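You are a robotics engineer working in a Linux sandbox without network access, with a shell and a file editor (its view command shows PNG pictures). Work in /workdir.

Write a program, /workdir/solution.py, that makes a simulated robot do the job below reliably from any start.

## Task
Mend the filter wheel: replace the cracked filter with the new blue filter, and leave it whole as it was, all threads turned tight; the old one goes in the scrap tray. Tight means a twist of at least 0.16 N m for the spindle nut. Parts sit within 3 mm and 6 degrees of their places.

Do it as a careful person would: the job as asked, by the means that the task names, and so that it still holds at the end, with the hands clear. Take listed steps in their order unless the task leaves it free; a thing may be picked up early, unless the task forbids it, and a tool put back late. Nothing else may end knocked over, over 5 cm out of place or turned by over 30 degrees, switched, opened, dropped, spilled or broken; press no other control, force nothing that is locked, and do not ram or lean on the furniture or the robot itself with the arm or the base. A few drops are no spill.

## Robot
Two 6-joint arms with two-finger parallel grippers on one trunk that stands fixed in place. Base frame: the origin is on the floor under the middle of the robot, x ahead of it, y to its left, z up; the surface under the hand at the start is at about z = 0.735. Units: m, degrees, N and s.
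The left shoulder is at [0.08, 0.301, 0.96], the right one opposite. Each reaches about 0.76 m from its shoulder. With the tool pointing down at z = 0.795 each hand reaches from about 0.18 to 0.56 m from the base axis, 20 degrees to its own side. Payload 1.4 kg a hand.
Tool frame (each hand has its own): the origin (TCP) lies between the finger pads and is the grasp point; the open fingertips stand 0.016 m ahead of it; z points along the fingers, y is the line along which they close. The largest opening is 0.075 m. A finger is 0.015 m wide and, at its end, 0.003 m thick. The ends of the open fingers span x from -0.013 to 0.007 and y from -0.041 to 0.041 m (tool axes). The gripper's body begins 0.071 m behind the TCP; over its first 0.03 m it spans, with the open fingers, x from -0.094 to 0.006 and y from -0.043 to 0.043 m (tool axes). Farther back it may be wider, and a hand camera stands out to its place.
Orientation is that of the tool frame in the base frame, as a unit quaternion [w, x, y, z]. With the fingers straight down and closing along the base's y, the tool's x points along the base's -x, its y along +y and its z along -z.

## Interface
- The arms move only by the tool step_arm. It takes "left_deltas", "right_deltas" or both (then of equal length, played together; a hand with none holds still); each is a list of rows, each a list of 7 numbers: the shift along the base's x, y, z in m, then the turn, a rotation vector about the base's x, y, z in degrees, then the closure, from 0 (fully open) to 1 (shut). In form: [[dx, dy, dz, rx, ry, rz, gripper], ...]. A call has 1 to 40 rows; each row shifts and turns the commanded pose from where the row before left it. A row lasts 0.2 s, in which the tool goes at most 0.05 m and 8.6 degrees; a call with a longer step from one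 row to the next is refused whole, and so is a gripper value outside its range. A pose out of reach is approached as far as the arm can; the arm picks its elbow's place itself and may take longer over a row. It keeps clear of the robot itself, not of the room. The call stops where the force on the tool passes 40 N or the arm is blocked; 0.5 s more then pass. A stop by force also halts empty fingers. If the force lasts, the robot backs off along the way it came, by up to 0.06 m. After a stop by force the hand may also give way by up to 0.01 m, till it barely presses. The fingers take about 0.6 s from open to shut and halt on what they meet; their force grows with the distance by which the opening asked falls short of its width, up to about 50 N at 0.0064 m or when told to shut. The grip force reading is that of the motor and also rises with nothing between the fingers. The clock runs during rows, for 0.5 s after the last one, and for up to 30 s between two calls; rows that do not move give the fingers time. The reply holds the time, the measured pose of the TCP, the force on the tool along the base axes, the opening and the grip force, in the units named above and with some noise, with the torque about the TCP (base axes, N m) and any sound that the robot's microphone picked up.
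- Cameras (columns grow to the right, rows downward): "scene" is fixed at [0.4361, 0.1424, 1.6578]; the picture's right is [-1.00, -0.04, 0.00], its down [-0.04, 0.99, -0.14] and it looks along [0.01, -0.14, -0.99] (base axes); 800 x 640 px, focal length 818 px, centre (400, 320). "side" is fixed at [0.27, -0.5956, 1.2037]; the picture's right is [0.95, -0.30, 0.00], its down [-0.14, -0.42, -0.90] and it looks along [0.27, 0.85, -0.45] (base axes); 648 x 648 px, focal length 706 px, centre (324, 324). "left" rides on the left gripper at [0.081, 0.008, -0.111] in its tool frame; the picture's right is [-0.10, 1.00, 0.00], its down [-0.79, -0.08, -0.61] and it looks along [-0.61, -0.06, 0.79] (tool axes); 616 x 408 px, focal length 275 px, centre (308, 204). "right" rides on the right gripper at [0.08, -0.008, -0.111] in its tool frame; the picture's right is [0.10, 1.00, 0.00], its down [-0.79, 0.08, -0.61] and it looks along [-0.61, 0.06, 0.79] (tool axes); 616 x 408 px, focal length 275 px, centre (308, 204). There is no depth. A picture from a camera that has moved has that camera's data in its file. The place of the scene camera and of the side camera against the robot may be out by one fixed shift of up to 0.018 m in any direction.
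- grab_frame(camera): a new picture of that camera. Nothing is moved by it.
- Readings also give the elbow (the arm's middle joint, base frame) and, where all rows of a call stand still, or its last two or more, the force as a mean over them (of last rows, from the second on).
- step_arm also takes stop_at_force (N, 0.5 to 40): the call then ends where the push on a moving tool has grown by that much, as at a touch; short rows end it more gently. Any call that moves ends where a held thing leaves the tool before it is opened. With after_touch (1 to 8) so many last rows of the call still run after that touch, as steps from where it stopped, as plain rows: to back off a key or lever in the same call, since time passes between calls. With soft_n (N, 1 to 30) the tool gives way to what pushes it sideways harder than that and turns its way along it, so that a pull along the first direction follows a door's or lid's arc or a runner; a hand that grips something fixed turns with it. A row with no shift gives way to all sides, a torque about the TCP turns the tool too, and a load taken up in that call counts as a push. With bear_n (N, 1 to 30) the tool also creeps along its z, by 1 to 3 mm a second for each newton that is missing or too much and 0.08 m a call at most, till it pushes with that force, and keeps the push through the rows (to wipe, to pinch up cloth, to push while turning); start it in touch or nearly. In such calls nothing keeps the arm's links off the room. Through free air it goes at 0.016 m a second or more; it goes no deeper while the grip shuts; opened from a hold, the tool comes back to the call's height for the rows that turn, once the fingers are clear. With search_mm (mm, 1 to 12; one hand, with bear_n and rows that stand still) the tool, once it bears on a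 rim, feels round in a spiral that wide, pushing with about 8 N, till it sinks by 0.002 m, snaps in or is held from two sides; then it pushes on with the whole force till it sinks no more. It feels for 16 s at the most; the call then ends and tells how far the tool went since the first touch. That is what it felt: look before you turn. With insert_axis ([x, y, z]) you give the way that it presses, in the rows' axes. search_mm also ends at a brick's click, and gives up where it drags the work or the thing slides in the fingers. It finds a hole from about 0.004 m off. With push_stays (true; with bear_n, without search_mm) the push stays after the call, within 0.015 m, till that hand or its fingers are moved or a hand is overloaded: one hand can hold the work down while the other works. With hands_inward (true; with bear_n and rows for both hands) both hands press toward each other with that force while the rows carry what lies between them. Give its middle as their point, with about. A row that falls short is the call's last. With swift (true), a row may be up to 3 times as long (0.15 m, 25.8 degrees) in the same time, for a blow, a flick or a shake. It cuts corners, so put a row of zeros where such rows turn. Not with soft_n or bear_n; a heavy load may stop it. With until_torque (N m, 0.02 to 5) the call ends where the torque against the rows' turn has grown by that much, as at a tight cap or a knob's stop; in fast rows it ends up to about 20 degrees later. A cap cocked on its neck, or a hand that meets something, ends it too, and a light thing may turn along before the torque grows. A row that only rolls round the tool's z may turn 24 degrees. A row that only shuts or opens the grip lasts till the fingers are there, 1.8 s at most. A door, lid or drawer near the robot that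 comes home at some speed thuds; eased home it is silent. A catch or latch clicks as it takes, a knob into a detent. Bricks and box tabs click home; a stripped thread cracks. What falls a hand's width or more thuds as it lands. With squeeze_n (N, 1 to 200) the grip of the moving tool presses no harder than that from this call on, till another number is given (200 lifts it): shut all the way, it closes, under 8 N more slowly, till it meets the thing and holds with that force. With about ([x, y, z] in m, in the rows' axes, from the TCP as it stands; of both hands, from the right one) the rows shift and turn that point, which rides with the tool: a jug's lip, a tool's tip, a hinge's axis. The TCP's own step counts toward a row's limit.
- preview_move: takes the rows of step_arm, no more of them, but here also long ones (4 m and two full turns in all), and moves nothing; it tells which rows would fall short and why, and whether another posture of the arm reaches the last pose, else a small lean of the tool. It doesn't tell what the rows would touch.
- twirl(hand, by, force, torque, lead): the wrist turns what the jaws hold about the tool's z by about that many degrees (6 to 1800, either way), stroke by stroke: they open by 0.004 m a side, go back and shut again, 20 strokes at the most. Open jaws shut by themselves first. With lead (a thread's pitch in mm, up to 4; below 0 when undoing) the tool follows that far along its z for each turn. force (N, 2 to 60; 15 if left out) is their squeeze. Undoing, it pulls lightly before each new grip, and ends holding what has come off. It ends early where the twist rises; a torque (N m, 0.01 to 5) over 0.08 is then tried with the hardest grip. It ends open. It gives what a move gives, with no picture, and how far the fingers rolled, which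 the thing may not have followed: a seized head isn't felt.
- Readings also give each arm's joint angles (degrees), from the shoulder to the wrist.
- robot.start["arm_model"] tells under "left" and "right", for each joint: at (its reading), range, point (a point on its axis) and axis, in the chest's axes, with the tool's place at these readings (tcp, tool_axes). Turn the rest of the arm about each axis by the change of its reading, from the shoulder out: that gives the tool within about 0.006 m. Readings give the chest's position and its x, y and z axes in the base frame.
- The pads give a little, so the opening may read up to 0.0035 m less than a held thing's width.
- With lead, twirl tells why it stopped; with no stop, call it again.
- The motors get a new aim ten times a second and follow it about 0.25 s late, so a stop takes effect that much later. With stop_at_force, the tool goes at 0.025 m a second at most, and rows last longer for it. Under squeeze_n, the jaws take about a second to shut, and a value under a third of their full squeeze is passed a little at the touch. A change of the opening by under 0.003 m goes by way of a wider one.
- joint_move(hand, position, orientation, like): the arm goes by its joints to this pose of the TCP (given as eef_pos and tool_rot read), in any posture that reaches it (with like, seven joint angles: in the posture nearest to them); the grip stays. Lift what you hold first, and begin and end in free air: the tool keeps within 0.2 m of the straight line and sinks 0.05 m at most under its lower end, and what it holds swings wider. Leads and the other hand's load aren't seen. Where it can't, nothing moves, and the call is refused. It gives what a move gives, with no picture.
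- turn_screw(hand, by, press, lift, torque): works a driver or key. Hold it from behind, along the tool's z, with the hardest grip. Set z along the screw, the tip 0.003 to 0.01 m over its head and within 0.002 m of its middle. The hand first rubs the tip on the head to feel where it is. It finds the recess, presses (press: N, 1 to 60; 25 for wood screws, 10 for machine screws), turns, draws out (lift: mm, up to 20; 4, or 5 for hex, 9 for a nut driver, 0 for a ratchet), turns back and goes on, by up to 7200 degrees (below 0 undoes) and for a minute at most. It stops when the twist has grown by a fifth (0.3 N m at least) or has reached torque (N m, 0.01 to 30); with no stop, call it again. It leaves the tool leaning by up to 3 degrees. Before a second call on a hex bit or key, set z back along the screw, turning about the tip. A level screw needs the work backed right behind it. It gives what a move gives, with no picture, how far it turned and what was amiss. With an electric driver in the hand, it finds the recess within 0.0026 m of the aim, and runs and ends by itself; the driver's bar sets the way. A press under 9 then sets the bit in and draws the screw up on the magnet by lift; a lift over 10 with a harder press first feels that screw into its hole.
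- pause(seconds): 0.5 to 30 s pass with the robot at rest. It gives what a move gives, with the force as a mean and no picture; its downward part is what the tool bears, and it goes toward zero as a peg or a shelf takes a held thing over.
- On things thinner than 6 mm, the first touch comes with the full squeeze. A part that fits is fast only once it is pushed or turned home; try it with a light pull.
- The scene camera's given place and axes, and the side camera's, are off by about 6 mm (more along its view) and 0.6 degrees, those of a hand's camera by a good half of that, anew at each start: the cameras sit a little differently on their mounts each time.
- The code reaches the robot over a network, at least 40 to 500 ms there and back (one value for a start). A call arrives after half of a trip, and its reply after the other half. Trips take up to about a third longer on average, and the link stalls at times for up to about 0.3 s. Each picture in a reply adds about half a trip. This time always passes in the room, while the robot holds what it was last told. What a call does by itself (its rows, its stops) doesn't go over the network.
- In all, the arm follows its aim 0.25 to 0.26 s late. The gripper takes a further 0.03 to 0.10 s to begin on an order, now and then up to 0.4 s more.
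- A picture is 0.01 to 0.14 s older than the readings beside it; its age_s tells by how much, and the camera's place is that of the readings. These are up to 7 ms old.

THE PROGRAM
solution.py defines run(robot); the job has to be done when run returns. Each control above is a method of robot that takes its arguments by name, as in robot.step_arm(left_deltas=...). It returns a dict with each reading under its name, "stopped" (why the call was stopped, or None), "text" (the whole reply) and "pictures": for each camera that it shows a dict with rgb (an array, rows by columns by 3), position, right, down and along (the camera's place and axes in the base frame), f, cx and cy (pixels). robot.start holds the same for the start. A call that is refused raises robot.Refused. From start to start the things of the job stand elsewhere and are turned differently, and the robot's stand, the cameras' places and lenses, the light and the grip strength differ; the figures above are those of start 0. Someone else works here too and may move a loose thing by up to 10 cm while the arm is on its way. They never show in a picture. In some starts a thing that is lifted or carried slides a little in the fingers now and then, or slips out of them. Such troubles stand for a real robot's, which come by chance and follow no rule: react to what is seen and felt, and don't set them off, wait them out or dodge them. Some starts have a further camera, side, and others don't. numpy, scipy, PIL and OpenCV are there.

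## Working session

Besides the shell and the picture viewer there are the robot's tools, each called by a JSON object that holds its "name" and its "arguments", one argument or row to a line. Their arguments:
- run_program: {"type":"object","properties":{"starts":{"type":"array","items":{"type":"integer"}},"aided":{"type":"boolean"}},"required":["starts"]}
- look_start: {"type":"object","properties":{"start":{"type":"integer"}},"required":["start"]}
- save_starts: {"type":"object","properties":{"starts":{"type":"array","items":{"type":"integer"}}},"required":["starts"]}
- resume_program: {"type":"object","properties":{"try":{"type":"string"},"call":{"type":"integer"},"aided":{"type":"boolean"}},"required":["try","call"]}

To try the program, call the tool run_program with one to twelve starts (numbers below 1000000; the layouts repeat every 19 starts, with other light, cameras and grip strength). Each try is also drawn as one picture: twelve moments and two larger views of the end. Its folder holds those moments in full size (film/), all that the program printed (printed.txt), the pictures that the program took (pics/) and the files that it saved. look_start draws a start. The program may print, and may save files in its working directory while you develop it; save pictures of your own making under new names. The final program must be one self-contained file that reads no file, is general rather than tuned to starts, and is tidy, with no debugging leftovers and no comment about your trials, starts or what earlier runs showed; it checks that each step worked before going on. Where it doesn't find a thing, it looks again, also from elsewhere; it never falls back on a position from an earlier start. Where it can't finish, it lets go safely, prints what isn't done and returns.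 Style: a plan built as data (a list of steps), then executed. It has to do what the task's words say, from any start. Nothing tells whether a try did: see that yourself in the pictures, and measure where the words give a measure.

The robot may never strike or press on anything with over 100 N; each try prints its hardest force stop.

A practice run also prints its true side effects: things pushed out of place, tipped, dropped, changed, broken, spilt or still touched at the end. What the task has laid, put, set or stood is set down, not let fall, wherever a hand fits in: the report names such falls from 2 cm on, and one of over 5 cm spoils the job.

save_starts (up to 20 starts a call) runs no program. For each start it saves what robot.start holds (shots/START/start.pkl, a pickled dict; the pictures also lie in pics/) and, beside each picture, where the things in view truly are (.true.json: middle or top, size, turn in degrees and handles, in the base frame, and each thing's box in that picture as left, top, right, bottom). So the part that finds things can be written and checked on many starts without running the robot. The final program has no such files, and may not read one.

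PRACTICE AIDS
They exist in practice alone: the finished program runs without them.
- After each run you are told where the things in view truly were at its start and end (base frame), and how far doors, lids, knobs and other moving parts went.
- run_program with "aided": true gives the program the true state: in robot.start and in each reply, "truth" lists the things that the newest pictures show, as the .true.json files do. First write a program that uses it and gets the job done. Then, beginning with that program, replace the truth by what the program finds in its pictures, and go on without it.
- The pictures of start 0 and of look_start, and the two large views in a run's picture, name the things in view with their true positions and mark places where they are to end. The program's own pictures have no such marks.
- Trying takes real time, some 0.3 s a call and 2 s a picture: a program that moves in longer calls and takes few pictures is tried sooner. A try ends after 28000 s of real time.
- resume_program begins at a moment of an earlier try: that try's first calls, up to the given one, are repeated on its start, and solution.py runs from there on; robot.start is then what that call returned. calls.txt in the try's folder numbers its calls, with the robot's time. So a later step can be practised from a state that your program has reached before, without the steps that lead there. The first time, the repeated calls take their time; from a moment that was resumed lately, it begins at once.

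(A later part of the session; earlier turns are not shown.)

```bash
cd /workdir && cat src/h_job.py
```

```text
# ---------------------------------------------------------------- handling

LEANS = (10, 13, 16, 19, 22, 25, 29, 33, 37, 41, 45, 48, 51)
STEEPEST_AT_SEAT = 25
YAWS = np.arange(-80, 81, 10)
HOVER = 0.055
LAY_BY, HANDOVER = (0.36, 0.36), (0.38, -0.02)
LOOKOUTS = [("left", (0.38, 0.08, 1.0), -35, 27), ("left", (0.33, 0.26, 1.0), -10, 24),
            ("left", (0.27, 0.32, 0.98), 10, 0), ("left", (0.29, 0.08, 0.98), -45, 0),
            ("left", (0.46, 0.2, 1.0), -15, 30), ("left", (0.36, 0.44, 1.0), 15, 22),
            ("right", (0.4, -0.2, 0.98), 15, 27), ("right", (0.3, -0.2, 0.98), 15, 5)]
NUDGES = MM * np.array([(0, 0), (0, 0), (1.3, 0), (-1.3, 0), (0, 0)])


class Handler:
    """Finding, picking and placing with either arm."""

    def __init__(self, robot):
        self.scene = Scene()
        self.arms = {side: Arm(robot, side) for side in ("left", "right")}
        self.cameras = [FixedCamera(robot, name) for name in ("scene", "side")
                        if name in robot.start["pictures"]]
        self.tried = []

    # ---- getting about

    def travel(self, arm, goal):
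        """Up, across and down to a pose, no higher than it takes to pass over everything."""
        start, points = arm.place, hand_points(arm.opening)
        if arm.load:
            points = np.vstack([points, carry(arm.load.at.local, rim(arm.load.radius, 0, spacing=4)[0])])
        obstacles = self.scene.obstacles(arm.load) if not self.scene.module.lost else ()
        count = 2 + int(max(apart(start, goal) / 0.015, angle_between(start, goal) / 10))
        low = min(start[2, 3], goal[2, 3])
        for height in np.arange(low, low + 0.2, 0.01):
            ends = [raised(end, max(0, height - end[2, 3])) for end in (start, goal)]
            if all(gaps(carry(tool, points), drums).min(initial=1) > 0.012
                   for tool in between(*ends, count) for drums in obstacles):
                break
        if ends[0][2, 3] > start[2, 3] + 0.002:
            arm.move(ends[0], 0.02)
        arm.move(ends[1])
        if ends[1][2, 3] > goal[2, 3] + 0.002:
            arm.move(goal, 0.015)

    def go_home(self, *arms):
        for arm in arms or self.arms.values():
            if norm(arm.place[:3, 3] - arm.home[:3, 3]) > 0.04:
                self.travel(arm, arm.home)

    def engage(self, side, study=True):
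        """The arm of this side, ready for work, with the other one out of its way."""
        arm = self.arms[side]
        self.go_home(*(other for other in self.arms.values() if other is not arm))
        for yaw in (0, 25, -25):
            if arm.mount is None:
                arm.move(arm.home @ spun(yaw))
                arm.find_camera()
        if arm.mount is None:
            raise Mishap(f"the {side} camera does not show the fingers clearly")
        if study and not arm.aligned and not self.scene.module.lost:
            self.study_module(arm)
        return arm

    def study_module(self, arm, asides=(0, 35, -35, 15, -15)):
        """Look at the module from several sides, which calibrates the arm."""
        module, views = self.scene.module, []
        for aside in asides:
            yaw = heading(module.place[:3, 3] - ARM_FOOT[arm.side]) + aside
            for lean in range(12, 46, 4):
                back = 0.24 * np.tan(np.radians(lean + 21))
                lens = module.place[:3, 3] + turn(UP * yaw) @ (-back, 0, 0.27)
                tool = pose(tool_turn(yaw, lean), lens) @ shift(*-arm.mount[:3, 3])
                if arm.slack(tool) > 10 and carry(tool, WRIST)[0] > 0.19 and len(views) < 3:
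                    self.travel(arm, tool)
                    view = self.scene.observe(arm)
                    if view.sure:
                        self.scene.map_table(view)
                        views.append(view)
                    break
        if len(views) < 2:
            raise Mishap(f"the {arm.side} camera does not find the module")
        return views

    def pictures(self):
        """Pictures of the table, from one place after another."""
        self.go_home()
        for camera in self.cameras:
            yield self.scene.observe(camera)
        for side, at, yaw, lean in LOOKOUTS:
            arm = self.engage(side)
            arm.jaws(FULL_OPENING)
            self.travel(arm, pose(tool_turn(yaw, lean), at))
            yield self.scene.observe(arm)

    def find(self, *things):
        """Look around until none of these things is lost."""
        pictures = self.pictures()
        while missing := [thing for thing in things if thing.lost]:
            view = next(pictures, None)
            if view is None:
                raise Mishap(f"the {missing[0].name} is nowhere to be seen")
            if not self.scene.module.lost:
                self.scene.map_table(view)
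                for thing in missing:
                    if thing.lost:
                        self.scene.locate(view, thing)

    def check(self, arm, thing):
        """Look at a thing from where the hand is, and bring its place up to date."""
        for _ in range(2):
            if self.scene.locate(self.scene.observe(arm), thing):
                return
        thing.lost = True
        raise Mishap(f"the {thing.name} is not where it was")

    # ---- choosing

    def spots(self, part, wish):
        """Free places on the table that the left hand reaches with ease, the handiest first."""
        reach = norm(BENCH[:, :2] - ARM_FOOT["left"][:2], axis=1)
        spare = self.scene.room(part) - part.radius * MM
        cost = norm(BENCH[:, :2] - wish, axis=1) + 5 * np.maximum(0.05 - spare, 0)
        cost[(spare < 0.025) | (reach < 0.24) | (reach > 0.47) | (BENCH[:, 0] < 0.3)] = np.inf
        while np.isfinite(cost.min()):
            spot = BENCH[cost.argmin()]
            yield Berth(None, pose(part.place[:3, :3] if tilt_of(part.place) < 1 else None, spot))
            cost[norm(BENCH - spot, axis=1) < 0.04] = np.inf

    def choose(self, part, source, berth):
        """The best (side, yaw, lean) for taking a part from a place to a berth, or None."""
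        obstacles, best, least = self.scene.obstacles(part), None, np.inf
        ends = [(end.place, end.base is self.scene.module) for end in (source, berth)]
        seated = any(on_module for _, on_module in ends)
        turning = 0.5 * (YAWS[:, None] != YAWS)
        for side, arm in self.arms.items():
            for lean in LEANS:
                basic = lean / 8 + (1.5 if side == "right" else 0)
                if basic > least or seated and (lean > STEEPEST_AT_SEAT or side == "right"):
                    break
                take, give = ([awkwardness(arm, grasp(part, place, yaw, lean), part, obstacles,
                                           HOVER + on_module * part.lead_in * MM) for yaw in YAWS]
                              for place, on_module in ends)
                take += np.array([self.tried.count((part, side, yaw, lean)) for yaw in YAWS])
                cost = basic + np.add.outer(take, give) + turning
                if cost.min() < least:
                    least, best = cost.min(), (side, YAWS[cost.min(1).argmin()], lean)
        return best

    def best_turn(self, arm, part, berth):
        """The berth, turned as suits the hand and as little against the part as it can be."""
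        obstacles, held = self.scene.obstacles(part), inv(part.at.local)
        step = part.period if part.period and berth.base is self.scene.module else 10
        change = heading(part.place[:3, 0]) - heading(berth.place[:3, 0])
        first = step * np.round(change / step) if part.period else change
        options = [Berth(berth.base, berth.local @ spun(first + more)) for more in np.arange(0, 360, step)]
        cost = [awkwardness(arm, option.place @ held, part, obstacles, 0.03) + (0.5 if index else 0)
                for index, option in enumerate(options)]
        if not np.isfinite(min(cost)):
            raise Mishap(f"the {part.name} cannot be put there as it is held")
        return options[np.argmin(cost)]

    # ---- picking

    def close_in(self, arm, part, yaw, lean):
        """Bring the open fingers round a part, steering by the hand's camera."""
        arm.jaws(part.grip.opening * MM)
        self.travel(arm, raised(grasp(part, part.place, yaw, lean), HOVER))
        for height, leeway in ((0.03, 0.025), (0.018, 0.008), (0.007, 0.004), (0, 0.004), (0, 0.004), (0, 0.004)):
            expected = part.place
            self.check(arm, part)
            if apart(part.place, expected) > leeway:
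                raise Mishap(f"the {part.name} has moved")
            goal = raised(grasp(part, part.place, yaw, lean), height)
            if norm(goal[:3, 3] - arm.place[:3, 3]) < 1.3 * MM:
                return
            arm.move(goal, 0.008 if height > 0.01 else 0.004)
        if norm(goal[:3, 3] - arm.place[:3, 3]) > 3.5 * MM:
            raise Mishap(f"the fingers do not get round the {part.name}")

    def shut_on(self, arm, part, squeeze=None):
        arm.jaws(0, squeeze_n=squeeze or part.grip.squeeze)
        if abs(arm.opening / MM - part.grip.width) > 3:
            arm.jaws(part.grip.opening * MM)
            raise Mishap(f"the fingers did not close on the {part.name}")

    def take_hold(self, arm, part):
        """Note how the part sits in the shut fingers."""
        view = self.scene.observe(arm)
        fit = track(view, part.shape, part.place, JUST_GRIPPED, self.scene.screens(part), yaw=yaw_of(arm.place))
        part.put_at(fit.place if fit.share > 0.4 else part.place, arm)
        arm.load = part

    def pick(self, part, side, yaw, lean):
        arm = self.engage(side)
        guided = part.lead_in * MM if part.base is self.scene.module else 0
        self.tried.append((part, side, yaw, lean))
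        self.close_in(arm, part, yaw, lean)
        self.shut_on(arm, part)
        self.take_hold(arm, part)
        arm.follow([arm.place] + between(arm.place, raised(arm.place, guided + 0.02), 5 + int(guided / 0.004)))
        return arm

    def mind_grip(self, arm, part):
        """Look, and bring the part's place in the fingers up to date: it may have slid."""
        view, screens, yaw = self.scene.observe(arm), self.scene.screens(part), yaw_of(arm.place)
        fit = track(view, part.shape, part.place, STEADY, screens, (3, 2, 2), yaw=yaw)
        if fit.share < 0.8:
            starts = [arm.place @ pose(turn((0, pitch, 0))) @ part.at.local for pitch in (0, -6, 6, -12, 12)]
            slid = max((track(view, part.shape, part.place, SLID, screens, (4, 3, 2, 2), place, yaw)
                        for start in starts for place in comb(view, part.shape, start, 8 * MM, others=screens)),
                       key=lambda trial: trial.share, default=fit)
            fit = slid if slid.share > fit.share + 0.1 else fit
        if fit.share < 0.45:
            raise Mishap(f"the {part.name} sits askew in the fingers")
        part.put_at(fit.place, arm)
        return view

    # ---- placing

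    def over(self, part, berth, height):
        """The tool pose that has the held part this high over a berth."""
        return raised(berth.place, height) @ inv(part.at.local)

    def let_go(self, arm, part, berth):
        arm.load = None
        arm.jaws(part.grip.opening * MM)
        part.put_at(berth.place, berth.base)
        arm.move(raised(arm.place, 0.035), 0.007)

    def set_down(self, arm, part, berth):
        """Stand the held part on the table or in the tray."""
        berth = self.best_turn(arm, part, berth)
        self.travel(arm, self.over(part, berth, 0.04))
        self.mind_grip(arm, part)
        if berth.base is self.scene.tray:
            expected = berth.place
            self.check(arm, berth.base)
            if apart(berth.place, expected) > 0.02:
                raise Mishap("the scrap tray has moved")
        arm.move(self.over(part, berth, 0.02), 0.008)
        arm.move(self.over(part, berth, 0.007), 0.004)
        if arm.feel(-0.025):
            raise Mishap(f"the {part.name} met nothing to stand on")
        self.let_go(arm, part, berth)

    def line_up(self, arm, part, berth, level, nudge):
        """Steer the held part by the hand's camera to a level over its seat."""
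        aside = pose(at=turn(UP * yaw_of(arm.place)) @ (*nudge, 0))
        for _ in range(6):
            if not self.mind_grip(arm, part).sure:
                raise Mishap("the module is not in sight")
            goal = aside @ self.over(part, berth, level)
            above = arm.place[2, 3] - goal[2, 3]
            if apart(goal, arm.place) < 0.6 * MM and above < 2.5 * MM:
                return
            arm.move(raised(goal, above / 3 if above > 6 * MM else 0), 0.005)

    def sink(self, arm, part, berth):
        """Lower the held part as far as it goes; tells whether that is its seat."""
        def height():
            return part.place[2, 3] - berth.place[2, 3]

        for _ in range(4):
            arm.feel(-0.005 - height(), stride=2.3 * MM)
            if height() < 1.5 * MM or not arm.jiggle(levelled(part.place, TABLE)):
                break
        self.mind_grip(arm, part)
        return height() < 2 * MM

    def insert(self, arm, part, berth):
        """Lower the held part into or onto its seat in the module."""
        berth, level = self.best_turn(arm, part, berth), (part.lead_in + 3) * MM
        self.travel(arm, self.over(part, berth, level + 0.025))
        for nudge in NUDGES:
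            self.line_up(arm, part, berth, level, nudge)
            if self.sink(arm, part, berth):
                return self.let_go(arm, part, berth)
            level = min(level, part.place[2, 3] - berth.place[2, 3] + 4 * MM)
            arm.move(raised(arm.place, 7 * MM), 0.004)
        raise Mishap(f"the {part.name} does not go onto its seat")

    def transfer(self, part, berth, choice):
        arm = part.base if isinstance(part.base, Arm) else self.pick(part, *choice)
        (self.insert if berth.base is self.scene.module else self.set_down)(arm, part, berth)
        return arm

    def bring(self, part, berths):
        """Take a part to the first of these berths that one grip serves, else by way of a spot
        where it is set down and gripped anew."""
        if isinstance(part.base, Arm):
            return self.transfer(part, berths[0], None)
        for berth in berths:
            if choice := self.choose(part, part.at, berth):
                return self.transfer(part, berth, choice)
        for spot in islice(self.spots(part, HANDOVER), 6):
            first = self.choose(part, part.at, spot)
            if first and any(self.choose(part, spot, berth) for berth in berths):
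                self.check(self.transfer(part, spot, first), part)
                return self.bring(part, berths)
        raise Mishap(f"no grip takes the {part.name} to its place")


# ---------------------------------------------------------------- the job

STROKE = 120
NUT_SQUEEZE = 35
ENOUGH_TWIST = 0.24
ATTEMPTS = 6


class Job(Handler):

    def survey(self, *things):
        scene = self.scene
        self.find(scene.module)
        strength = [[] for _ in SLOTS]
        for view in self.study_module(self.engage("left", study=False)) if scene.slot is None else ():
            glasses = np.c_[SLOTS, np.full(len(SLOTS), 55)] * MM
            covered = hidden(glasses, carry(inv(scene.module.place), view.eye), [drum(29, 60, 108)])
            for slot in np.flatnonzero(~covered):
                strength[slot].append(glass_colour(view, carry(scene.module.place, glasses[slot])))
        if scene.slot is None:
            strength = [max((value for value in seen if value is not None), default=1) for seen in strength]
            if min(strength) > 0.25:
                raise Mishap("no filter looks cracked")
            scene.assume_whole(int(np.argmin(strength)))
        self.find(*things)

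    def stance(self, arm, nut):
        """The middle yaw and the lean with which the hand can make whole strokes."""
        yaw = np.clip(heading(nut.place[:3, 3] - ARM_FOOT[arm.side]), -25, 25)
        for lean in LEANS:
            if all(arm.slack(raised(grasp(nut, nut.place, yaw + aside, lean), height)) > 8
                   for aside in (-STROKE / 2, 0, STROKE / 2) for height in (0, 0.03)):
                return yaw, lean
        raise Mishap("the nut is out of reach")

    def strokes(self, arm, nut, way, count):
        """Grip the nut anew for one stroke after another; `way` is +1 to undo, -1 to do up."""
        yaw, lean = self.stance(arm, nut)
        yaw -= way * STROKE / 2
        self.close_in(arm, nut, yaw, lean)
        for _ in range(count):
            self.shut_on(arm, nut, NUT_SQUEEZE)
            yield
            arm.jaws(nut.grip.opening * MM)
            arm.circle(nut.place, yaw - yaw_of(arm.place))
            for _ in range(3):
                self.check(arm, nut)
                goal = grasp(nut, nut.place, yaw, lean)
                error = norm(goal[:3, 3] - arm.place[:3, 3])
                arm.move(goal, 0.004)
                if error < 2 * MM:
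                    break

    def unscrew(self, nut):
        arm = self.engage("left")
        for _ in self.strokes(arm, nut, 1, 40):
            arm.circle(nut.place, STROKE, PITCH)
            if nut.place[2, 3] - self.scene.seat_of(nut).place[2, 3] > -2 * MM:
                foot, start = nut.place, arm.place
                if arm.feel(0.010, limit=3 * MM):
                    nut.put_at(raised(foot, arm.place[2, 3] - start[2, 3]), arm)
                    arm.load = nut
                    return arm.move(raised(arm.place, 0.02), 0.005)
        raise Mishap("the nut does not come off")

    def set_aside(self, part):
        self.find(part)
        self.check(self.bring(part, list(islice(self.spots(part, LAY_BY), 3))), part)

    def scrap(self, part):
        tray = self.scene.tray
        self.find(part, tray)
        self.bring(part, [Berth(tray, shift(z=0.004))])

    def fit(self, part):
        self.find(part)
        seat = self.scene.seat_of(part)
        self.check(self.bring(part, [seat]), part)
        if part.place[2, 3] - seat.place[2, 3] > 2.5 * MM:
            raise Mishap(f"the {part.name} stands proud of its seat")

    def tighten(self, nut):
        arm = self.engage("left")
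        for _ in self.strokes(arm, nut, -1, 30):
            arm.follow([arm.place, raised(arm.place, -1 * MM)])
            arm.circle(nut.place, -STROKE, PITCH, until_torque=ENOUGH_TWIST)
            if arm.stopped and nut.place[2, 3] - self.scene.seat_of(nut).place[2, 3] < -THREAD + 1 * MM:
                arm.jaws(nut.grip.opening * MM)
                return arm.move(raised(arm.place, 0.04), 0.008)
        raise Mishap("the nut does not get tight")

    def withdraw(self):
        self.go_home()

    def recover(self):
        """After a mishap: hands up, and whatever they hold onto the table."""
        for arm in self.arms.values():
            if arm.place[2, 3] < TABLE + 0.15:
                if not arm.load:
                    arm.jaws(max(arm.opening + 0.008, 0.034))
                arm.move(raised(arm.place, min(0.07, TABLE + 0.16 - arm.place[2, 3])), 0.005)
            if arm.load:
                self.set_down(arm, arm.load, next(self.spots(arm.load, HANDOVER)))

    def perform(self, action, *names):
        """Carry out one step of the plan, with further attempts; tells whether it worked."""
        self.tried.clear()
        for attempt in range(ATTEMPTS):
            try:
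                if attempt:
                    self.recover()
                action(self, *(self.scene.things[name] for name in names))
                return True
            except Mishap as mishap:
                print(f"{describe(action, *names)}: {mishap}")
        return False


PLAN = [
    (Job.survey, "scrap tray", "new filter"),
    (Job.unscrew, "spindle nut"),
    (Job.set_aside, "spindle nut"),
    (Job.set_aside, "belt pulley"),
    (Job.set_aside, "wheel cover"),
    (Job.set_aside, "baffle ring"),
    (Job.scrap, "cracked filter"),
    (Job.fit, "new filter"),
    (Job.fit, "baffle ring"),
    (Job.fit, "wheel cover"),
    (Job.fit, "belt pulley"),
    (Job.fit, "spindle nut"),
    (Job.tighten, "spindle nut"),
    (Job.withdraw,),
]


def describe(action, *names):
    return f"{action.__name__.replace('_', ' ')} {', '.join(names)}".strip()


def run(robot):
    job = Job(robot)
    for index, step in enumerate(PLAN):
        if not job.perform(*step):
            job.perform(Job.recover)
            job.perform(Job.withdraw)
            print("Not done:", "; ".join(describe(*left) for left in PLAN[index:]))
            return
    print("Done.")
```

```bash
cd /workdir && cat src/dev.py src/exp.py; cat st.sh lg.sh ed.py; cat lib.py show.py; ls runs; ls runs/021_start0
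```

```text
# ================================================================ development harness
import pickle, time, sys, os
np.set_printoptions(precision=2,suppress=True,linewidth=220)
LOG=open('log.txt','w'); SHOTS=[]; DEV=dict(n=0,truth=[],job=None,clock=0)
def log(*a): print(*a,file=LOG,flush=True)
class Count:
    def __init__(s,robot): s._r=robot;s.start=robot.start;s.Refused=robot.Refused
    def __getattr__(s,k):
        if k.startswith('_'): raise AttributeError(k)
        f=getattr(s._r,k)
        def g(**kw):
            DEV['n']+=1;r=f(**kw);DEV['reply']=r;DEV['clock']=r.get('clock',DEV['clock'])
            if k=='grab_frame': DEV['truth']=r.get('truth',[])
            return r
        return g
def _rel(p):
    m=DEV['job'].scene.module
    return (p[:3,3]-(m.place[:3,3] if m.at else 0))*1e3
_send=Arm.send
def send(s,rows,**k):
    before=s.place
    try: _send(s,rows,**k)
    finally:
        r=DEV['reply'];who=sys._getframe(1)
        while who.f_code.co_name in('follow','move','send','circle'): who=who.f_back
        extra=''.join(' | '+l for l in r['text'].split('\n') if l and not l.startswith(('left_','right_','chest','clock','left joint','right joint')))
        log(f"{DEV['n']:4d} t{DEV['clock']:.0f} {s.side[0]} {who.f_code.co_name} n{len(rows)} cmd{np.sum(rows,0)[:3]*1e3} got{(s.place-before)[:3,3]*1e3} at{_rel(s.place)} y{yaw_of(s.place):.0f} l{180-tilt_of(s.place):.0f} F{np.array(r[s.side+'_wrist_force'])} Mz{s.twist:.2f} w{s.opening*1e3:.1f}"+(f" STOP {s.stopped}" if s.stopped else '')+extra[:200])
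Arm.send=send
_track=track;FITS=[]
def track(view,shape,guess,spread,others=(),*a,**k):
    f=_track(view,shape,guess,spread,others,*a,**k)
    view.fits=getattr(view,'fits',[])+[(shape,f,others,view.camera)]
    who=sys._getframe(1).f_code.co_name
    if who=='<genexpr>' or who=='find_near' or who=='<listcomp>': view.fits.pop()
    elif who!='search': log(f"       fit {who} share{f.share:.2f} n{f.count} d{(f.place-guess)[:3,3]*1e3} turn{turn_of(f.place[:3,:3]@guess[:3,:3].T)}")
    return f
_search=search
def search(view,thing,*a,**k):
    n=len(getattr(view,'fits',[]));f=_search(view,thing,*a,**k);tried=getattr(view,'fits',[])[n:]
    if f: log(f"       {thing.name} share{f.share:.2f} n{f.count} tries{len(tried)}"+(f" d{(f.place-thing.place)[:3,3]*1e3} turn{turn_of(f.place[:3,:3]@thing.place[:3,:3].T)}" if thing.at else f" at{f.place[:3,3]}"))
    else: log(f"       {thing.name} NOT FOUND {[round(float(t[1].share),2) for t in tried][:8]}")
    if tried: view.fits=view.fits[:n]+[tried[-1] if f else max(tried,key=lambda t:t[1].share)]
    return f
_near=find_near
def find_near(view,shape,place,spread,others):
    f=_near(view,shape,place,spread,others)
    if f: view.fits=view.fits+[(shape,f,others,view.camera)];log(f"       near share{f.share:.2f} n{f.count} d{(f.place-place)[:3,3]*1e3} turn{turn_of(f.place[:3,:3]@place[:3,:3].T)}")
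    else: log('       near NONE')
    return f
_observe=Scene.observe
def flush():
    v=DEV.pop('view',None)
    if v is None: return
    marks=[];c=v.camera
    for shape,f,others,cam in getattr(v,'fits',[]):
        v.camera=cam;marks.append(v.project(carry(f.place,shape.outline(v,f.place,others)[0])).astype(np.float32))
    v.camera=c
    SHOTS.append(dict(v.meta,rgb=cv2.imencode('.png',v.rgb)[1].tobytes(),camera=c,given=v.given,fingers=cv2.imencode('.png',v.fingers)[1].tobytes(),f=v.focal,centre=v.centre,marks=marks,sure=v.sure))
def observe(s,camera):
    flush();who=sys._getframe(1)
    if who.f_code.co_name in('check','mind_grip'): who=who.f_back
    name=getattr(camera,'side',None) or camera.name
    log(f"{DEV['n']+1:4d} look#{len(SHOTS)} {name} {who.f_code.co_name}")
    v=_observe(s,camera);DEV['view']=v
    v.meta=dict(tag=f"{name[0]}:{who.f_code.co_name}",call=DEV['n'],truth=DEV['truth'],step=DEV.get('step'),slot=s.slot,tool=getattr(camera,'place',None),opening=getattr(camera,'opening',0),
        places={k:(t.place,getattr(t.base,'name',None) or getattr(t.base,'side',None),t.lost) for k,t in s.things.items() if t.at})
    load=getattr(camera,'load',None);M=[t for t in DEV['truth'] if t['name']=='filter module']
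    if load and M:
        c=carry(load.place,(0,0,load.height*MM/2))-s.module.place[:3,3]
        T=[t for t in DEV['truth'] if load.name.split()[-1] in t['name'] and t['name']!='filter module']
        R=turn(UP*wrap(heading(s.module.place[:3,0])-M[0]['yaw'],180))
        E=[(c-R@(np.array(t['centre'])-(*M[0]['centre'][:2],TABLE)),t) for t in T]
        if E: e,t=min(E,key=lambda e:norm(e[0]));log(f"       belief-truth {t['name']} {e*1e3} tilt{t['tilt']}/{tilt_of(load.place):.1f}")
    return v
Scene.observe=observe
_choose=Handler.choose
def choose(s,part,source,berth):
    t=time.time();c=_choose(s,part,source,berth);log(f"       choose {part.name} {source.place[:2,3]}->{berth.place[:2,3]}: {c} {time.time()-t:.1f}s");return c
Handler.choose=choose
class Saver(pickle.Pickler):
    def persistent_id(s,o):
        if isinstance(o,Count): return ('robot',)
        if isinstance(o,type) and o.__name__ in('Job','Scene','Arm','FixedCamera','Calibration','Thing','Berth','Grip','Shape'): return ('cls',o.__name__)
        if callable(o) and getattr(o,'__name__','')=='<lambda>': return ('none',)
def save_state(job,index):
    with open(f'state_{index}.pkl','wb') as f: Saver(f).dump((job,DEV['n']))
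def load_state(path,robot):
    class L(pickle.Unpickler):
        def persistent_load(s,p): return robot if p[0]=='robot' else globals()[p[1]] if p[0]=='cls' else None
    job,DEV['n']=L(open(path,'rb')).load()
    for k,new in make_things().items():
        old=job.scene.things[k];old.__dict__.update({a:b for a,b in new.__dict__.items() if a not in('at','lost')})
    job.tried=[]
    if job.scene.slot is not None: job.scene.module.body=open_module(job.scene.slot)
    return job
_print=print
def print(*a,**k):
    _print(*a,**k)
    if 'file' not in k: log('PRINT',*a)
ATTEMPTS=3
def run(robot):
    robot=Count(robot);t0=time.time()
    job=DEV['job']=load_state(f'/workdir/runs/{RESUME[0]}/state_{RESUME[1]}.pkl',robot) if RESUME else Job(robot)
    try:
        for index,step in list(enumerate(PLAN))[RESUME[1] if RESUME else 0:UNTIL]:
            DEV['step']=index;save_state(job,index);log(f"STEP {index} {describe(*step)} call {DEV['n']} real {time.time()-t0:.0f}s")
            if not job.perform(*step):
                job.perform(Job.recover);job.perform(Job.withdraw);print('Not done from',describe(*step));return
        save_state(job,UNTIL or len(PLAN));log(f"STEP end call {DEV['n']}")
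        if 'extra' in globals(): extra(job)
        print(f"Done t={DEV['clock']:.0f} calls={DEV['n']} pics={len(SHOTS)}")
    finally:
        flush();pickle.dump(SHOTS,open('shots.pkl','wb'))
def go(robot):
    a=Arm(robot,'left');b=Arm(robot,'right')
    b.move(pose(tool_turn(-10,0),(.27,-.42,.98)),.04)
    a.move(pose(tool_turn(0,0),(.27,.30,.98)),.04)
    a.calibrate();keep('near',a.look())
    a.move(pose(tool_turn(-20,22),(.33,.24,.99)),.04);keep('module',a.look())
    a.move(pose(tool_turn(-38,27),(.38,.05,1.0)),.04);keep('right',a.look())
    a.move(pose(tool_turn(-45,0),(.29,.08,.98)),.04);keep('rnear',a.look())
    a.move(pose(tool_turn(10,0),(.27,.42,.98)),.04)
    for c in('scene','side'):
        if c in robot.start['pictures']: keep(c,View(robot.grab_frame(camera=c)['pictures'][c]))
    b.calibrate()
    b.move(pose(tool_turn(20,27),(.40,-.2,.95)),.04);keep('fromright',b.look())
# st.sh run step [grep] [width] : compact log of one step
L=$(ls -d runs/$1* | head -1)/log.txt
awk -v s="$2" '/^STEP/{on=($2==s)} on' $L | grep -E "${3:-.}" | sed -E 's/ +/ /g; s/\[ /[/g; s/ \]/]/g; s/np.int64//; s/([0-9]\.[0-9])[0-9]([] ])/\1\2/g;s/Mz(-?[0-9]\.[0-9]) /Mz\1 /' | cut -c1-${4:-125}
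# lg.sh run from,to [grep]
L=$(ls -d runs/$1* | head -1)/log.txt
sed -n $2p $L | grep -E "${3:-.}" | sed -E 's/ +/ /g; s/\[ /[/g; s/ \]/]/g; s/np.int64//; s/([0-9]\.[0-9])[0-9]([] ])/\1\2/g' | cut -c1-${4:-150}
def sub(path,a,b):
    path='/workdir/src/'+path;s=open(path).read();assert s.count(a)==1,(path,a,s.count(a));open(path,'w').write(s.replace(a,b))
def cut(path,start,end,new):
    path='/workdir/src/'+path;s=open(path).read();assert s.count(start)==1,(start,s.count(start));i=s.index(start);j=s.index(end,i+len(start)) if end else len(s);open(path,'w').write(s[:i]+new+s[j:])
import pickle,glob,sys,os
for _f in sorted(glob.glob('/workdir/src/[a-z]_*.py')): exec(open(_f).read())
from mont import montage
np.set_printoptions(precision=2,suppress=True,linewidth=200)
def shots(run): return pickle.load(open(sorted(glob.glob('/workdir/runs/'+run+'*'))[0]+'/shots.pkl','rb'))
def view_of(s):
    g=s['given'];c=s['centre']+.5
    rgb=s['rgb'] if isinstance(s['rgb'],np.ndarray) else cv2.imdecode(np.frombuffer(s['rgb'],np.uint8),1)
    v=View(dict(right=g[:3,0],down=g[:3,1],along=g[:3,2],position=g[:3,3],rgb=rgb,f=s['f'],cx=c[0],cy=c[1]),s['camera']);v.fingers=s['fingers'] if isinstance(s['fingers'],np.ndarray) else cv2.imdecode(np.frombuffer(s['fingers'],np.uint8),0);v.tool=s.get('tool');return v
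def draw(v,sets,box=None,z=3,label=''):
    x0,y0,x1,y1=box or (0,0,*v.rgb.shape[1::-1]);x0,y0=max(0,int(x0)),max(0,int(y0))
    i=v.rgb[y0:int(y1),x0:int(x1),::-1];i=(255*(i/255.)**0.7).astype(np.uint8);i=cv2.resize(i,None,fx=z,fy=z,interpolation=cv2.INTER_CUBIC)
    for P,col in zip(sets,[(0,255,0),(0,255,255),(255,0,255),(0,0,255)]*9):
        for u in P: cv2.circle(i,tuple(np.round((u-[x0,y0]+.5)*z-.5).astype(int).tolist()),1,col,-1)
    cv2.putText(i,label,(4,18),0,.6,(0,255,255),2);return i
def adjust(build,P,prior,obs,rounds=(3,3,2,2,2,2),verbose=True):
    """P: dict mm; prior: dict sigma mm (default 1); obs: list of dict(v,place,spread,others,kind)"""
    names=list(P);P0=dict(P);P=dict(P)
    for o in obs:o['guess']=o['place'].copy()
    for reach in rounds:
        H=np.diag([prior.get(n,1.)**-2. for n in names]);g=H@np.array([P[n]-P0[n] for n in names])
        for o in obs:
            v=o['v'];mk=lambda Q:build({k:x*MM for k,x in Q.items()},o.get('kind'))
            sh=mk(P);f=track(v,sh,o['guess'],o['spread'],o.get('others',()),reaches=(reach,reach,2),start=o['place']);o['place']=pl=f.place;o['fit']=f;o['shape']=sh
            pts,tg,seen=sh.seen(v,pl,o.get('others',()));pts,tg=pts[seen],tg[seen];eye=carry(inv(pl),v.eye)
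            U=v.project(carry(pl,pts));N=v.normals(carry(pl,pts),tg@pl[:3,:3].T);off,st=v.edges(U,N,reach)
            w=np.clip((st-3)/12,0,1)/(1+(off/(.2*reach))**2)/.4**2
            A=[]
            for n in names:
                q=mk({**P,n:P[n]+1e-4}).contour(eye)[0]
                A.append(((v.project(carry(pl,q[seen]))-U)*N).sum(1)/1e-4 if len(q)==len(seen) else 0*off)
            A=np.array(A).T
            B=np.array([((v.project(carry(nudged(pl,p),pts))-U)*N).sum(1)/p.sum() for p in np.diag([1e-3]*3+[1e-6]*3)]).T
            BB=inv(B.T@(w[:,None]*B)+np.diag(np.array(o['spread'],float)**-2));AB=A.T@(w[:,None]*B)
            H+=A.T@(w[:,None]*A)-AB@BB@AB.T;g+=A.T@(w*-off)
        d=-np.linalg.solve(H,g)
        if verbose>1: print(d)
        for n,x in zip(names,d):P[n]+=x
    if verbose:
        print(' '.join(f"{n}={P[n]:.2f}({s:.2f})" for n,s in zip(names,np.sqrt(np.diag(inv(H))))));print('shares',np.array([o['fit'].share for o in obs]))
    return P
def sheet(obs,half=None,z=3,cols=4):
    ims=[]
    for o in obs:
        U=o['v'].project(carry(o['place'],o['shape'].outline(o['v'],o['place'],o.get('others',()))[0]));c=(U.max(0)+U.min(0))/2
        ims.append(draw(o['v'],[U],(c[0]-half,c[1]-half,c[0]+half,c[1]+half),z,f"{o['fit'].share:.2f}"))
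    cv2.imwrite('/workdir/v/a.png',montage(ims,cols))
def true_module(S):
    """precise true module pose from the rounded centres of things on it"""
    T=[s['truth'] for s in S if sum(t['name']=='baffle ring' for t in s['truth'])>=5][0];M=[t for t in T if t['name']=='filter module'][0]
    P=np.array([t['centre'][:2] for t in T if t['name']=='baffle ring']);best=None
    for yaw in np.arange(-.5,.51,.05)+M['yaw']:
        Q=np.array(SLOTS)*MM@turn(UP*yaw)[:2,:2].T
        for dx in np.arange(-.5,.51,.05)*MM:
            for dy in np.arange(-.5,.51,.05)*MM:
                c=np.array(M['centre'][:2])+(dx,dy);D=P[:,None]-(Q+c);e=D[np.arange(len(P)),norm(D,axis=2).argmin(1)]
                if abs(e).max()<=.5001*MM: best=(best or [])+[(yaw,*c)]
    y,a,b=np.mean(best,0);return pose(turn(UP*y),(a,b,TABLE))
def true_place(s,name,TM,height):
    mod,near=s['places']['module'][0],s['places'][name][0]
    if abs(wrap(heading(mod[:3,0])-heading(TM[:3,0])))>90: TM=TM@spun(180)
    W=mod@inv(TM);T=[t for t in s['truth'] if name.split()[-1] in t['name'] and t['name']!='filter module']
    if not T: return None,None
    t=min(T,key=lambda t:norm(carry(W,t['centre'])-near[:3,3]))
    return pose(turn(UP*heading(near[:3,0])),carry(W,t['centre'])-UP*height*MM/2),t
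import sys,pickle,glob,cv2,numpy as np
from mont import *
# usage: show.py run idx,idx,.. x0 y0 x1 y1 zoom cols
run=sorted(glob.glob('runs/*'))[-1] if sys.argv[1]=='last' else sorted(glob.glob('runs/'+sys.argv[1]+'*'))[0]
S=pickle.load(open(run+'/shots.pkl','rb'))
if len(sys.argv)==2: print(' '.join(f"{i}:{s['tag']}" for i,s in enumerate(S)));sys.exit()
idx=[int(i) for i in sys.argv[2].split(',')]
x0,y0,x1,y1,z,cols=map(float,sys.argv[3:9]) if len(sys.argv)>3 else (158,0,458,280,2,3)
ims=[]
for k in idx:
    s=S[k];i=s['rgb'] if isinstance(s['rgb'],np.ndarray) else cv2.imdecode(np.frombuffer(s['rgb'],np.uint8),1)
    i=i[int(y0):int(y1),int(x0):int(x1),::-1];i=(255*(i/255.)**0.75).astype(np.uint8)
    i=cv2.resize(i,None,fx=z,fy=z,interpolation=cv2.INTER_CUBIC)
    for col,P in zip([(0,255,0),(0,255,255),(255,0,255)],s.get('marks',[])):
        for u in P: cv2.circle(i,tuple(np.round((u-[x0,y0]+.5)*z-.5).astype(int).tolist()),1,col,-1)
    cv2.putText(i,f"{k}:{s['tag']}",(4,18),0,.6,(0,255,255),2);ims.append(i)
cv2.imwrite('v/a.png',montage(ims,int(cols)))
002_start0
003_start0
003_start1
003_start2
003_start3
003_start4
003_start5
004_start0
005_start12
005_start15
005_start5
005_start7
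006_start0
007_start0
008_start0
009_start0
010_start0
011_start0
013_start0
014_start0
015_start0
016_start0
017_start5
018_start0
018_start10
018_start16
018_start17
018_start5
018_start9
019_start0
020_start0
021_start0
021_start3
021_start6
021_start7
calls.txt
film
film.png
log.txt
pics
printed.txt
shots.pkl
solution.py
state_0.pkl
state_1.pkl
state_10.pkl
state_11.pkl
state_12.pkl
state_13.pkl
state_14.pkl
state_2.pkl
state_3.pkl
state_4.pkl
state_5.pkl
state_6.pkl
state_7.pkl
state_8.pkl
state_9.pkl
```

```bash
cd /workdir && for s in 0 3 6 7; do echo == $s; grep "STEP\|PRINT" runs/021_start$s/log.txt | cut -c1-200; done; cat t.py
```

```text
== 0
STEP 0 survey scrap tray, new filter call 0 real 0s
STEP 1 unscrew spindle nut call 16 real 24s
STEP 2 set aside spindle nut call 211 real 627s
STEP 3 set aside belt pulley call 226 real 644s
STEP 4 set aside wheel cover call 256 real 684s
STEP 5 set aside baffle ring call 283 real 714s
STEP 6 scrap cracked filter call 313 real 750s
STEP 7 fit new filter call 381 real 831s
STEP 8 fit baffle ring call 489 real 1044s
STEP 9 fit wheel cover call 527 real 1092s
STEP 10 fit belt pulley call 589 real 1180s
STEP 11 fit spindle nut call 633 real 1243s
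STEP 12 tighten spindle nut call 673 real 1291s
STEP 13 withdraw call 858 real 1751s
STEP end call 859
PRINT Done t=1116 calls=859 pics=229
== 3
STEP 0 survey scrap tray, new filter call 0 real 0s
STEP 1 unscrew spindle nut call 16 real 27s
STEP 2 set aside spindle nut call 211 real 651s
STEP 3 set aside belt pulley call 225 real 669s
PRINT set aside belt pulley: the belt pulley cannot be put there as it is held
PRINT set aside belt pulley: the belt pulley cannot be put there as it is held
PRINT set aside belt pulley: the belt pulley cannot be put there as it is held
PRINT recover: the belt pulley cannot be put there as it is held
PRINT recover: the belt pulley cannot be put there as it is held
PRINT recover: the belt pulley cannot be put there as it is held
PRINT Not done from set aside belt pulley
== 6
STEP 0 survey scrap tray, new filter call 0 real 0s
STEP 1 unscrew spindle nut call 16 real 29s
PRINT unscrew spindle nut: the spindle nut is not where it was
PRINT unscrew spindle nut: the spindle nut is not where it was
PRINT unscrew spindle nut: the spindle nut is not where it was
PRINT Not done from unscrew spindle nut
== 7
STEP 0 survey scrap tray, new filter call 0 real 0s
STEP 1 unscrew spindle nut call 17 real 29s
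STEP 2 set aside spindle nut call 191 real 614s
STEP 3 set aside belt pulley call 204 real 629s
STEP 4 set aside wheel cover call 231 real 669s
STEP 5 set aside baffle ring call 259 real 704s
STEP 6 scrap cracked filter call 291 real 747s
STEP 7 fit new filter call 320 real 782s
STEP 8 fit baffle ring call 358 real 827s
STEP 9 fit wheel cover call 396 real 876s
STEP 10 fit belt pulley call 451 real 943s
STEP 11 fit spindle nut call 500 real 1057s
STEP 12 tighten spindle nut call 535 real 1110s
STEP 13 withdraw call 694 real 1596s
STEP end call 695
PRINT Done t=980 calls=695 pics=172
from lib import *
import time
class R: start=pickle.load(open('shots/0/start.pkl','rb'))
job=Job(R());sc=job.scene;sc.bare[:]=True
LAY={0:(.49,.202,-94,.583,.045,.535,-.134),6:(.545,.126,-77,.541,-.026,.55,-.2),7:(.528,.209,-24,.381,.11,.55,-.1),9:(.539,.185,-87,.689,-.205,.70,-.06),14:(.434,.322,-32,.52,-.087,.6,-.2),3:(.531,.198,-142,.496,-.033,.6,-.15),5:(.541,.162,-86,.76,.084,.558,-.142)}
for k,(x,y,yaw,fx,fy,tx,ty) in LAY.items():
    T=sc.things;sc.module.put_at(pose(turn(UP*yaw),(x,y,TABLE)));sc.assume_whole(4);T['new filter'].put_at(shift(fx,fy,TABLE));sc.tray.put_at(shift(tx,ty,TABLE)@spun(20))
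    o=f"{k} stance{job.stance(job.arms['left'],T['spindle nut'])}";t=time.time()
    for n in('spindle nut','belt pulley','wheel cover','baffle ring'):
        p=T[n];b=next(job.spots(p,LAY_BY));o+=f" {n[:3]}{job.choose(p,p.at,b)}";p.put_at(b.place)
    p=T['cracked filter'];tb=Berth(sc.tray,shift(z=.004));b=next(job.spots(p,HANDOVER))
    o+=f"\n   crk {job.choose(p,p.at,tb)} {job.choose(p,p.at,b)} {job.choose(p,b,tb)}";p.lost=True
    p=T['new filter'];s=sc.seat_of(p);o+=f" new {job.choose(p,p.at,s)} {job.choose(p,p.at,b)} {job.choose(p,b,s)}"
    print(o.replace('np.int64','').replace('np.float64',''),f"{time.time()-t:.1f}s")
```

```bash
cd /workdir && for s in 8 9; do echo "=== 7/$s"; sh st.sh 021_start7 $s "line_up|feel|jiggle|belief|let_go|insert|mind_grip" 135 | tail -48; done
```

```text
=== 7/8
 378 look#96 left line_up
 belief-truth baffle ring [0.4 -1.0 1.2] tilt1/0.2
 fit mind_grip share0.7 n30 d[-1.2 0.3 -1.0] turn[0. -0.0 0.]
 379 t537 l line_up n4 cmd[-0.5 0.9 -15.9] got[-1.3 0.0 -14.8] at[-20.0 -41.5 85.1] y-10 l9 F[0.5 0.4 1.] Mz0.0 w30.2
 380 look#97 left line_up
 belief-truth baffle ring [0.4 -1.0 -1.4] tilt0/0.2
 fit mind_grip share0.8 n35 d[0.0 0.0 0.1] turn[0.0 0.0 0.]
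 381 t539 l line_up n2 cmd[0.2 -0. -6.0] got[0.2 0.5 -6.4] at[-19.3 -40.0 78.7] y-10 l9 F[0.3 1.1 1.2] Mz-0.0 w30.2
 382 look#98 left line_up
 belief-truth baffle ring [0.7 -1.1 -1.7] tilt0/0.2
 fit mind_grip share0.8 n35 d[-0.0 -0.0 0.0] turn[0. 0.0 0.]
 383 t540 l line_up n1 cmd[0.0 0.1 -2.8] got[0.0 -0.1 -3.4] at[-19.2 -40.8 75.2] y-10 l9 F[4.9 -1.5 -0.6] Mz-0.0 w30.2
 384 look#99 left line_up
 belief-truth baffle ring [0.2 -1.2 -0.9] tilt0/0.4
 fit mind_grip share0.7 n33 d[-0.0 0.0 0.0] turn[0.0 0.0 -0.]
 385 t542 l line_up n1 cmd[0.4 1.0 1.4] got[0.2 0.9 -0.3] at[-19.4 -40.7 73.9] y-9 l10 F[0.4 -0.6 -0.4] Mz0.0 w30.2
 386 look#100 left line_up
 belief-truth baffle ring [0.6 -1.0 -1.0] tilt0/0.0
 fit mind_grip share0.8 n35 d[-0.0 0.0 0.1] turn[-0. 0.0 -0.]
 387 t543 l feel n1 cmd[0.0 -0. -2.2] got[0.9 0.4 -0.7] at[-18.3 -40.0 73.4] y-10 l10 F[1.5 -1.2 1.2] Mz0.0 w30.2
 388 t544 l feel n1 cmd[0.0 -0. -2.2] got[-0.3 -0.5 -1.6] at[-18.6 -40.6 71.8] y-10 l10 F[0.3 -0.4 2.3] Mz-0.0 w30.2
 389 t545 l feel n1 cmd[0.0 -0. -2.2] got[0.3 0.6 -2.1] at[-18.3 -39.9 69.7] y-10 l10 F[-0.6 0.1 0.9] Mz0.0 w30.2
 390 t546 l feel n1 cmd[0.0 -0. -2.2] got[-0.3 -0.5 -2.8] at[-18.6 -40.5 66.9] y-10 l10 F[0.3 0.6 0.8] Mz0.0 w30.2
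 391 t547 l feel n1 cmd[0.0 -0. -2.2] got[-0.0 -0.1 -2.2] at[-18.6 -40.6 64.7] y-10 l10 F[0.9 -0.2 0.8] Mz-0.0 w30.2
 392 t548 l feel n1 cmd[0.0 -0. -2.2] got[-0.3 -0.0 -1.0] at[-18.9 -40.7 63.6] y-10 l10 F[1.1 0.4 2.4] Mz0.0 w30.2
 belief-truth baffle ring [0.2 -0.8 -1.] tilt1/0.2
 fit mind_grip share0.7 n31 d[-0.1 0.1 0.1] turn[-0. -0.0 0.]
 395 t551 l let_go n6 cmd[-0.1 0.0 34.9] got[0.3 0.3 31.1] at[-18.5 -39.8 94.8] y-10 l10 F[0.8 -0.3 -0.7] Mz0.0 w39.8
=== 7/9
 415 look#109 left line_up
 belief-truth wheel cover [-0.7 -0.7 1.1] tilt1/0.4
 fit mind_grip share0.8 n261 d[-0.0 -0.0 -0.1] turn[-0.1 -0.1 -1.8]
 416 t578 l line_up n4 cmd[0. -0.3 -18.6] got[-0.5 -1.4 -19.0] at[-1.2 -1.1 138.2] y12 l10 F[-9.9 1.2 -2.9] Mz-0.0 w37.3
 417 look#110 left line_up
 belief-truth wheel cover [-0.9 -0.7 0.9] tilt0/0.1
 fit mind_grip share0.7 n236 d[0.0 0.0 -0.0] turn[-0.0 0.0 -0.0]
 418 t580 l line_up n2 cmd[-0.0 -0.2 -5.2] got[-0.8 1.2 -6.3] at[-1.4 1.4 130.9] y12 l10 F[8.4 -1.1 -1.4] Mz0.0 w37.3
 419 look#111 left line_up
 belief-truth wheel cover [-1.5 -0.8 0.0] tilt1/0.2
 fit mind_grip share0.7 n234 d[0.0 -0. 0.0] turn[0.0 -0.0 0.0]
 420 t581 l line_up n1 cmd[1.5 -1.0 -1.0] got[2.0 -1.3 0.1] at[-0.1 -0.3 130.5] y12 l10 F[-4.7 0.5 -1.9] Mz-0.0 w37.3
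 421 look#112 left line_up
 belief-truth wheel cover [-0.9 -0.1 0.1] tilt0/0.2
 fit mind_grip share0.7 n239 d[-0.0 -0. -0.] turn[-0. 0.0 -0.0]
 422 t583 l line_up n1 cmd[-1.0 -0.7 -2.1] got[-1.2 -0.9 -2.6] at[-1. -0.2 128.8] y11 l10 F[1.8 -0.9 -1.1] Mz-0.0 w37.3
 423 look#113 left line_up
 belief-truth wheel cover [-1.0 -0.8 0.2] tilt0/0.3
 fit mind_grip share0.7 n248 d[0.0 -0. 0.] turn[0. -0.0 0.0]
 424 t584 l feel n1 cmd[0. -0. -2.2] got[0.1 0.3 -2.4] at[-0.6 0.4 126.1] y12 l10 F[4.5 -0.2 -0.8] Mz0.0 w37.3
 425 t585 l feel n1 cmd[0. -0. -2.2] got[0.1 -0.2 -1.3] at[-0.5 0.2 124.8] y12 l10 F[0.9 -1.2 -0.7] Mz-0.0 w37.3
 426 t586 l feel n1 cmd[0. -0. -2.2] got[-0.2 -0.1 -2.9] at[-0.7 0.0 121.9] y12 l10 F[3.8 0.8 -0.1] Mz-0.0 w37.3
 427 t587 l feel n1 cmd[0. -0. -2.2] got[-0.3 -0.1 -2.7] at[-1.0 -0.1 119.1] y11 l10 F[1.1 -0.2 -1.5] Mz-0.0 w37.3
 428 t588 l feel n1 cmd[0. -0. -2.2] got[-0.3 0.0 -3.1] at[-1.3 -0.1 116.0] y11 l10 F[5.1 -0.7 -1.3] Mz0.0 w37.3
 429 t589 l feel n1 cmd[0. -0. -2.2] got[0.6 -0.1 -1.2] at[-0.6 -0.2 114.8] y12 l10 F[0.8 0.2 -1.5] Mz0.0 w37.3
 430 t590 l feel n1 cmd[0. -0. -2.2] got[-0.7 0.0 -2.8] at[-1.3 -0.2 112.0] y12 l10 F[-5.1 1.1 -2.] Mz-0.0 w37.3
 431 t591 l feel n1 cmd[0. -0. -2.2] got[0.8 0.2 -1.0] at[-0.5 0.0 111.0] y12 l10 F[0.3 -0.5 -1.1] Mz0.0 w37.3
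 432 t592 l feel n1 cmd[0. -0. -2.2] got[-1.2 0.0 -4.5] at[-1.7 0.0 106.4] y12 l10 F[6.2 -1. -0.1] Mz0.0 w37.3
 433 t593 l feel n1 cmd[0. -0. -2.2] got[0.9 0.0 -0.1] at[-0.8 0.1 106.3] y12 l10 F[0.1 -0.3 -0.4] Mz-0.0 w37.3
 434 t594 l feel n1 cmd[0. -0. -2.2] got[-0.1 0.5 -2.4] at[-0.9 0.6 103.9] y12 l10 F[5.5 -1.1 -1.1] Mz0.0 w37.3
 435 t595 l feel n1 cmd[0. -0. -2.2] got[0.1 -0.1 -2.3] at[-0.8 0.5 101.5] y12 l10 F[-0.9 -0.5 0.] Mz-0.0 w37.3
 436 t596 l feel n1 cmd[0. -0. -2.2] got[0.0 -0.4 -1.8] at[-0.7 0.0 99.7] y12 l10 F[0.8 0.3 -0.9] Mz0.0 w37.3
 437 t597 l feel n1 cmd[0. -0. -2.2] got[-0.7 0.1 -2.7] at[-1.4 0.1 96.9] y12 l10 F[-4. 1.5 -0.9] Mz-0.0 w37.3
 438 t598 l feel n1 cmd[0. -0. -2.2] got[-0.1 0.1 -2.6] at[-1.5 0.2 94.3] y12 l10 F[-2.1 1. -0.6] Mz-0.0 w37.3
 439 t599 l feel n1 cmd[0. -0. -2.2] got[0.7 0.7 -1.8] at[-0.8 1.0 92.5] y12 l10 F[0.1 0.1 -0.2] Mz0.0 w37.3
 440 t600 l feel n1 cmd[0. -0. -2.2] got[-0.6 -0.2 -2.8] at[-1.4 0.7 89.7] y12 l10 F[3.1 -1. -0.7] Mz0.0 w37.3
 441 t600 l feel n1 cmd[0. -0. -2.2] got[-0.0 -0.6 -1.4] at[-1.4 0.0 88.3] y12 l10 F[1.3 -0.6 0.1] Mz0.0 w37.3
 442 t602 l feel n1 cmd[0. -0. -2.2] got[0.3 0.1 -3.7] at[-1.0 0.2 84.6] y12 l10 F[-8.4 1.1 -2.2] Mz0.0 w37.3
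 443 t603 l feel n1 cmd[0. -0. -2.2] got[-0.1 -0.1 -1.2] at[-1.1 0.1 83.4] y12 l10 F[-9.4 1. -1.1] Mz0.0 w37.3
 444 t604 l feel n1 cmd[0. -0. -2.2] got[0.2 0.0 -2.2] at[-0.9 0.2 81.1] y12 l10 F[-0.2 0. -0.3] Mz0.0 w37.3
 445 t604 l feel n1 cmd[0. -0. -2.2] got[-0.3 -0.3 -1.9] at[-1.3 -0.1 79.2] y12 l10 F[3.6 -0.5 2.7] Mz-0.0 w37.3
 446 t606 l feel n1 cmd[0. -0. -2.2] got[-0.2 -0.3 -0.4] at[-1.5 -0.5 78.7] y11 l10 F[4. 0.5 5.1] Mz0.0 w37.3
 447 t606 l feel n1 cmd[-0.0 0. 2.8] got[0.3 -0.2 1.1] at[-1.2 -0.7 79.9] y11 l10 F[3.8 0.1 -1.8] Mz0.0 w37.3
 belief-truth wheel cover [-0.8 -0.4 0.3] tilt0/0.5
 fit mind_grip share0.7 n106 d[0.0 -0.0 0.1] turn[-0.0 -0.2 -0.]
 450 t610 l let_go n6 cmd[-0.0 0.0 34.9] got[0.0 0.7 32.5] at[0.7 0.0 112.0] y12 l10 F[-0.4 0.3 -1.4] Mz0.0 w55.5
```

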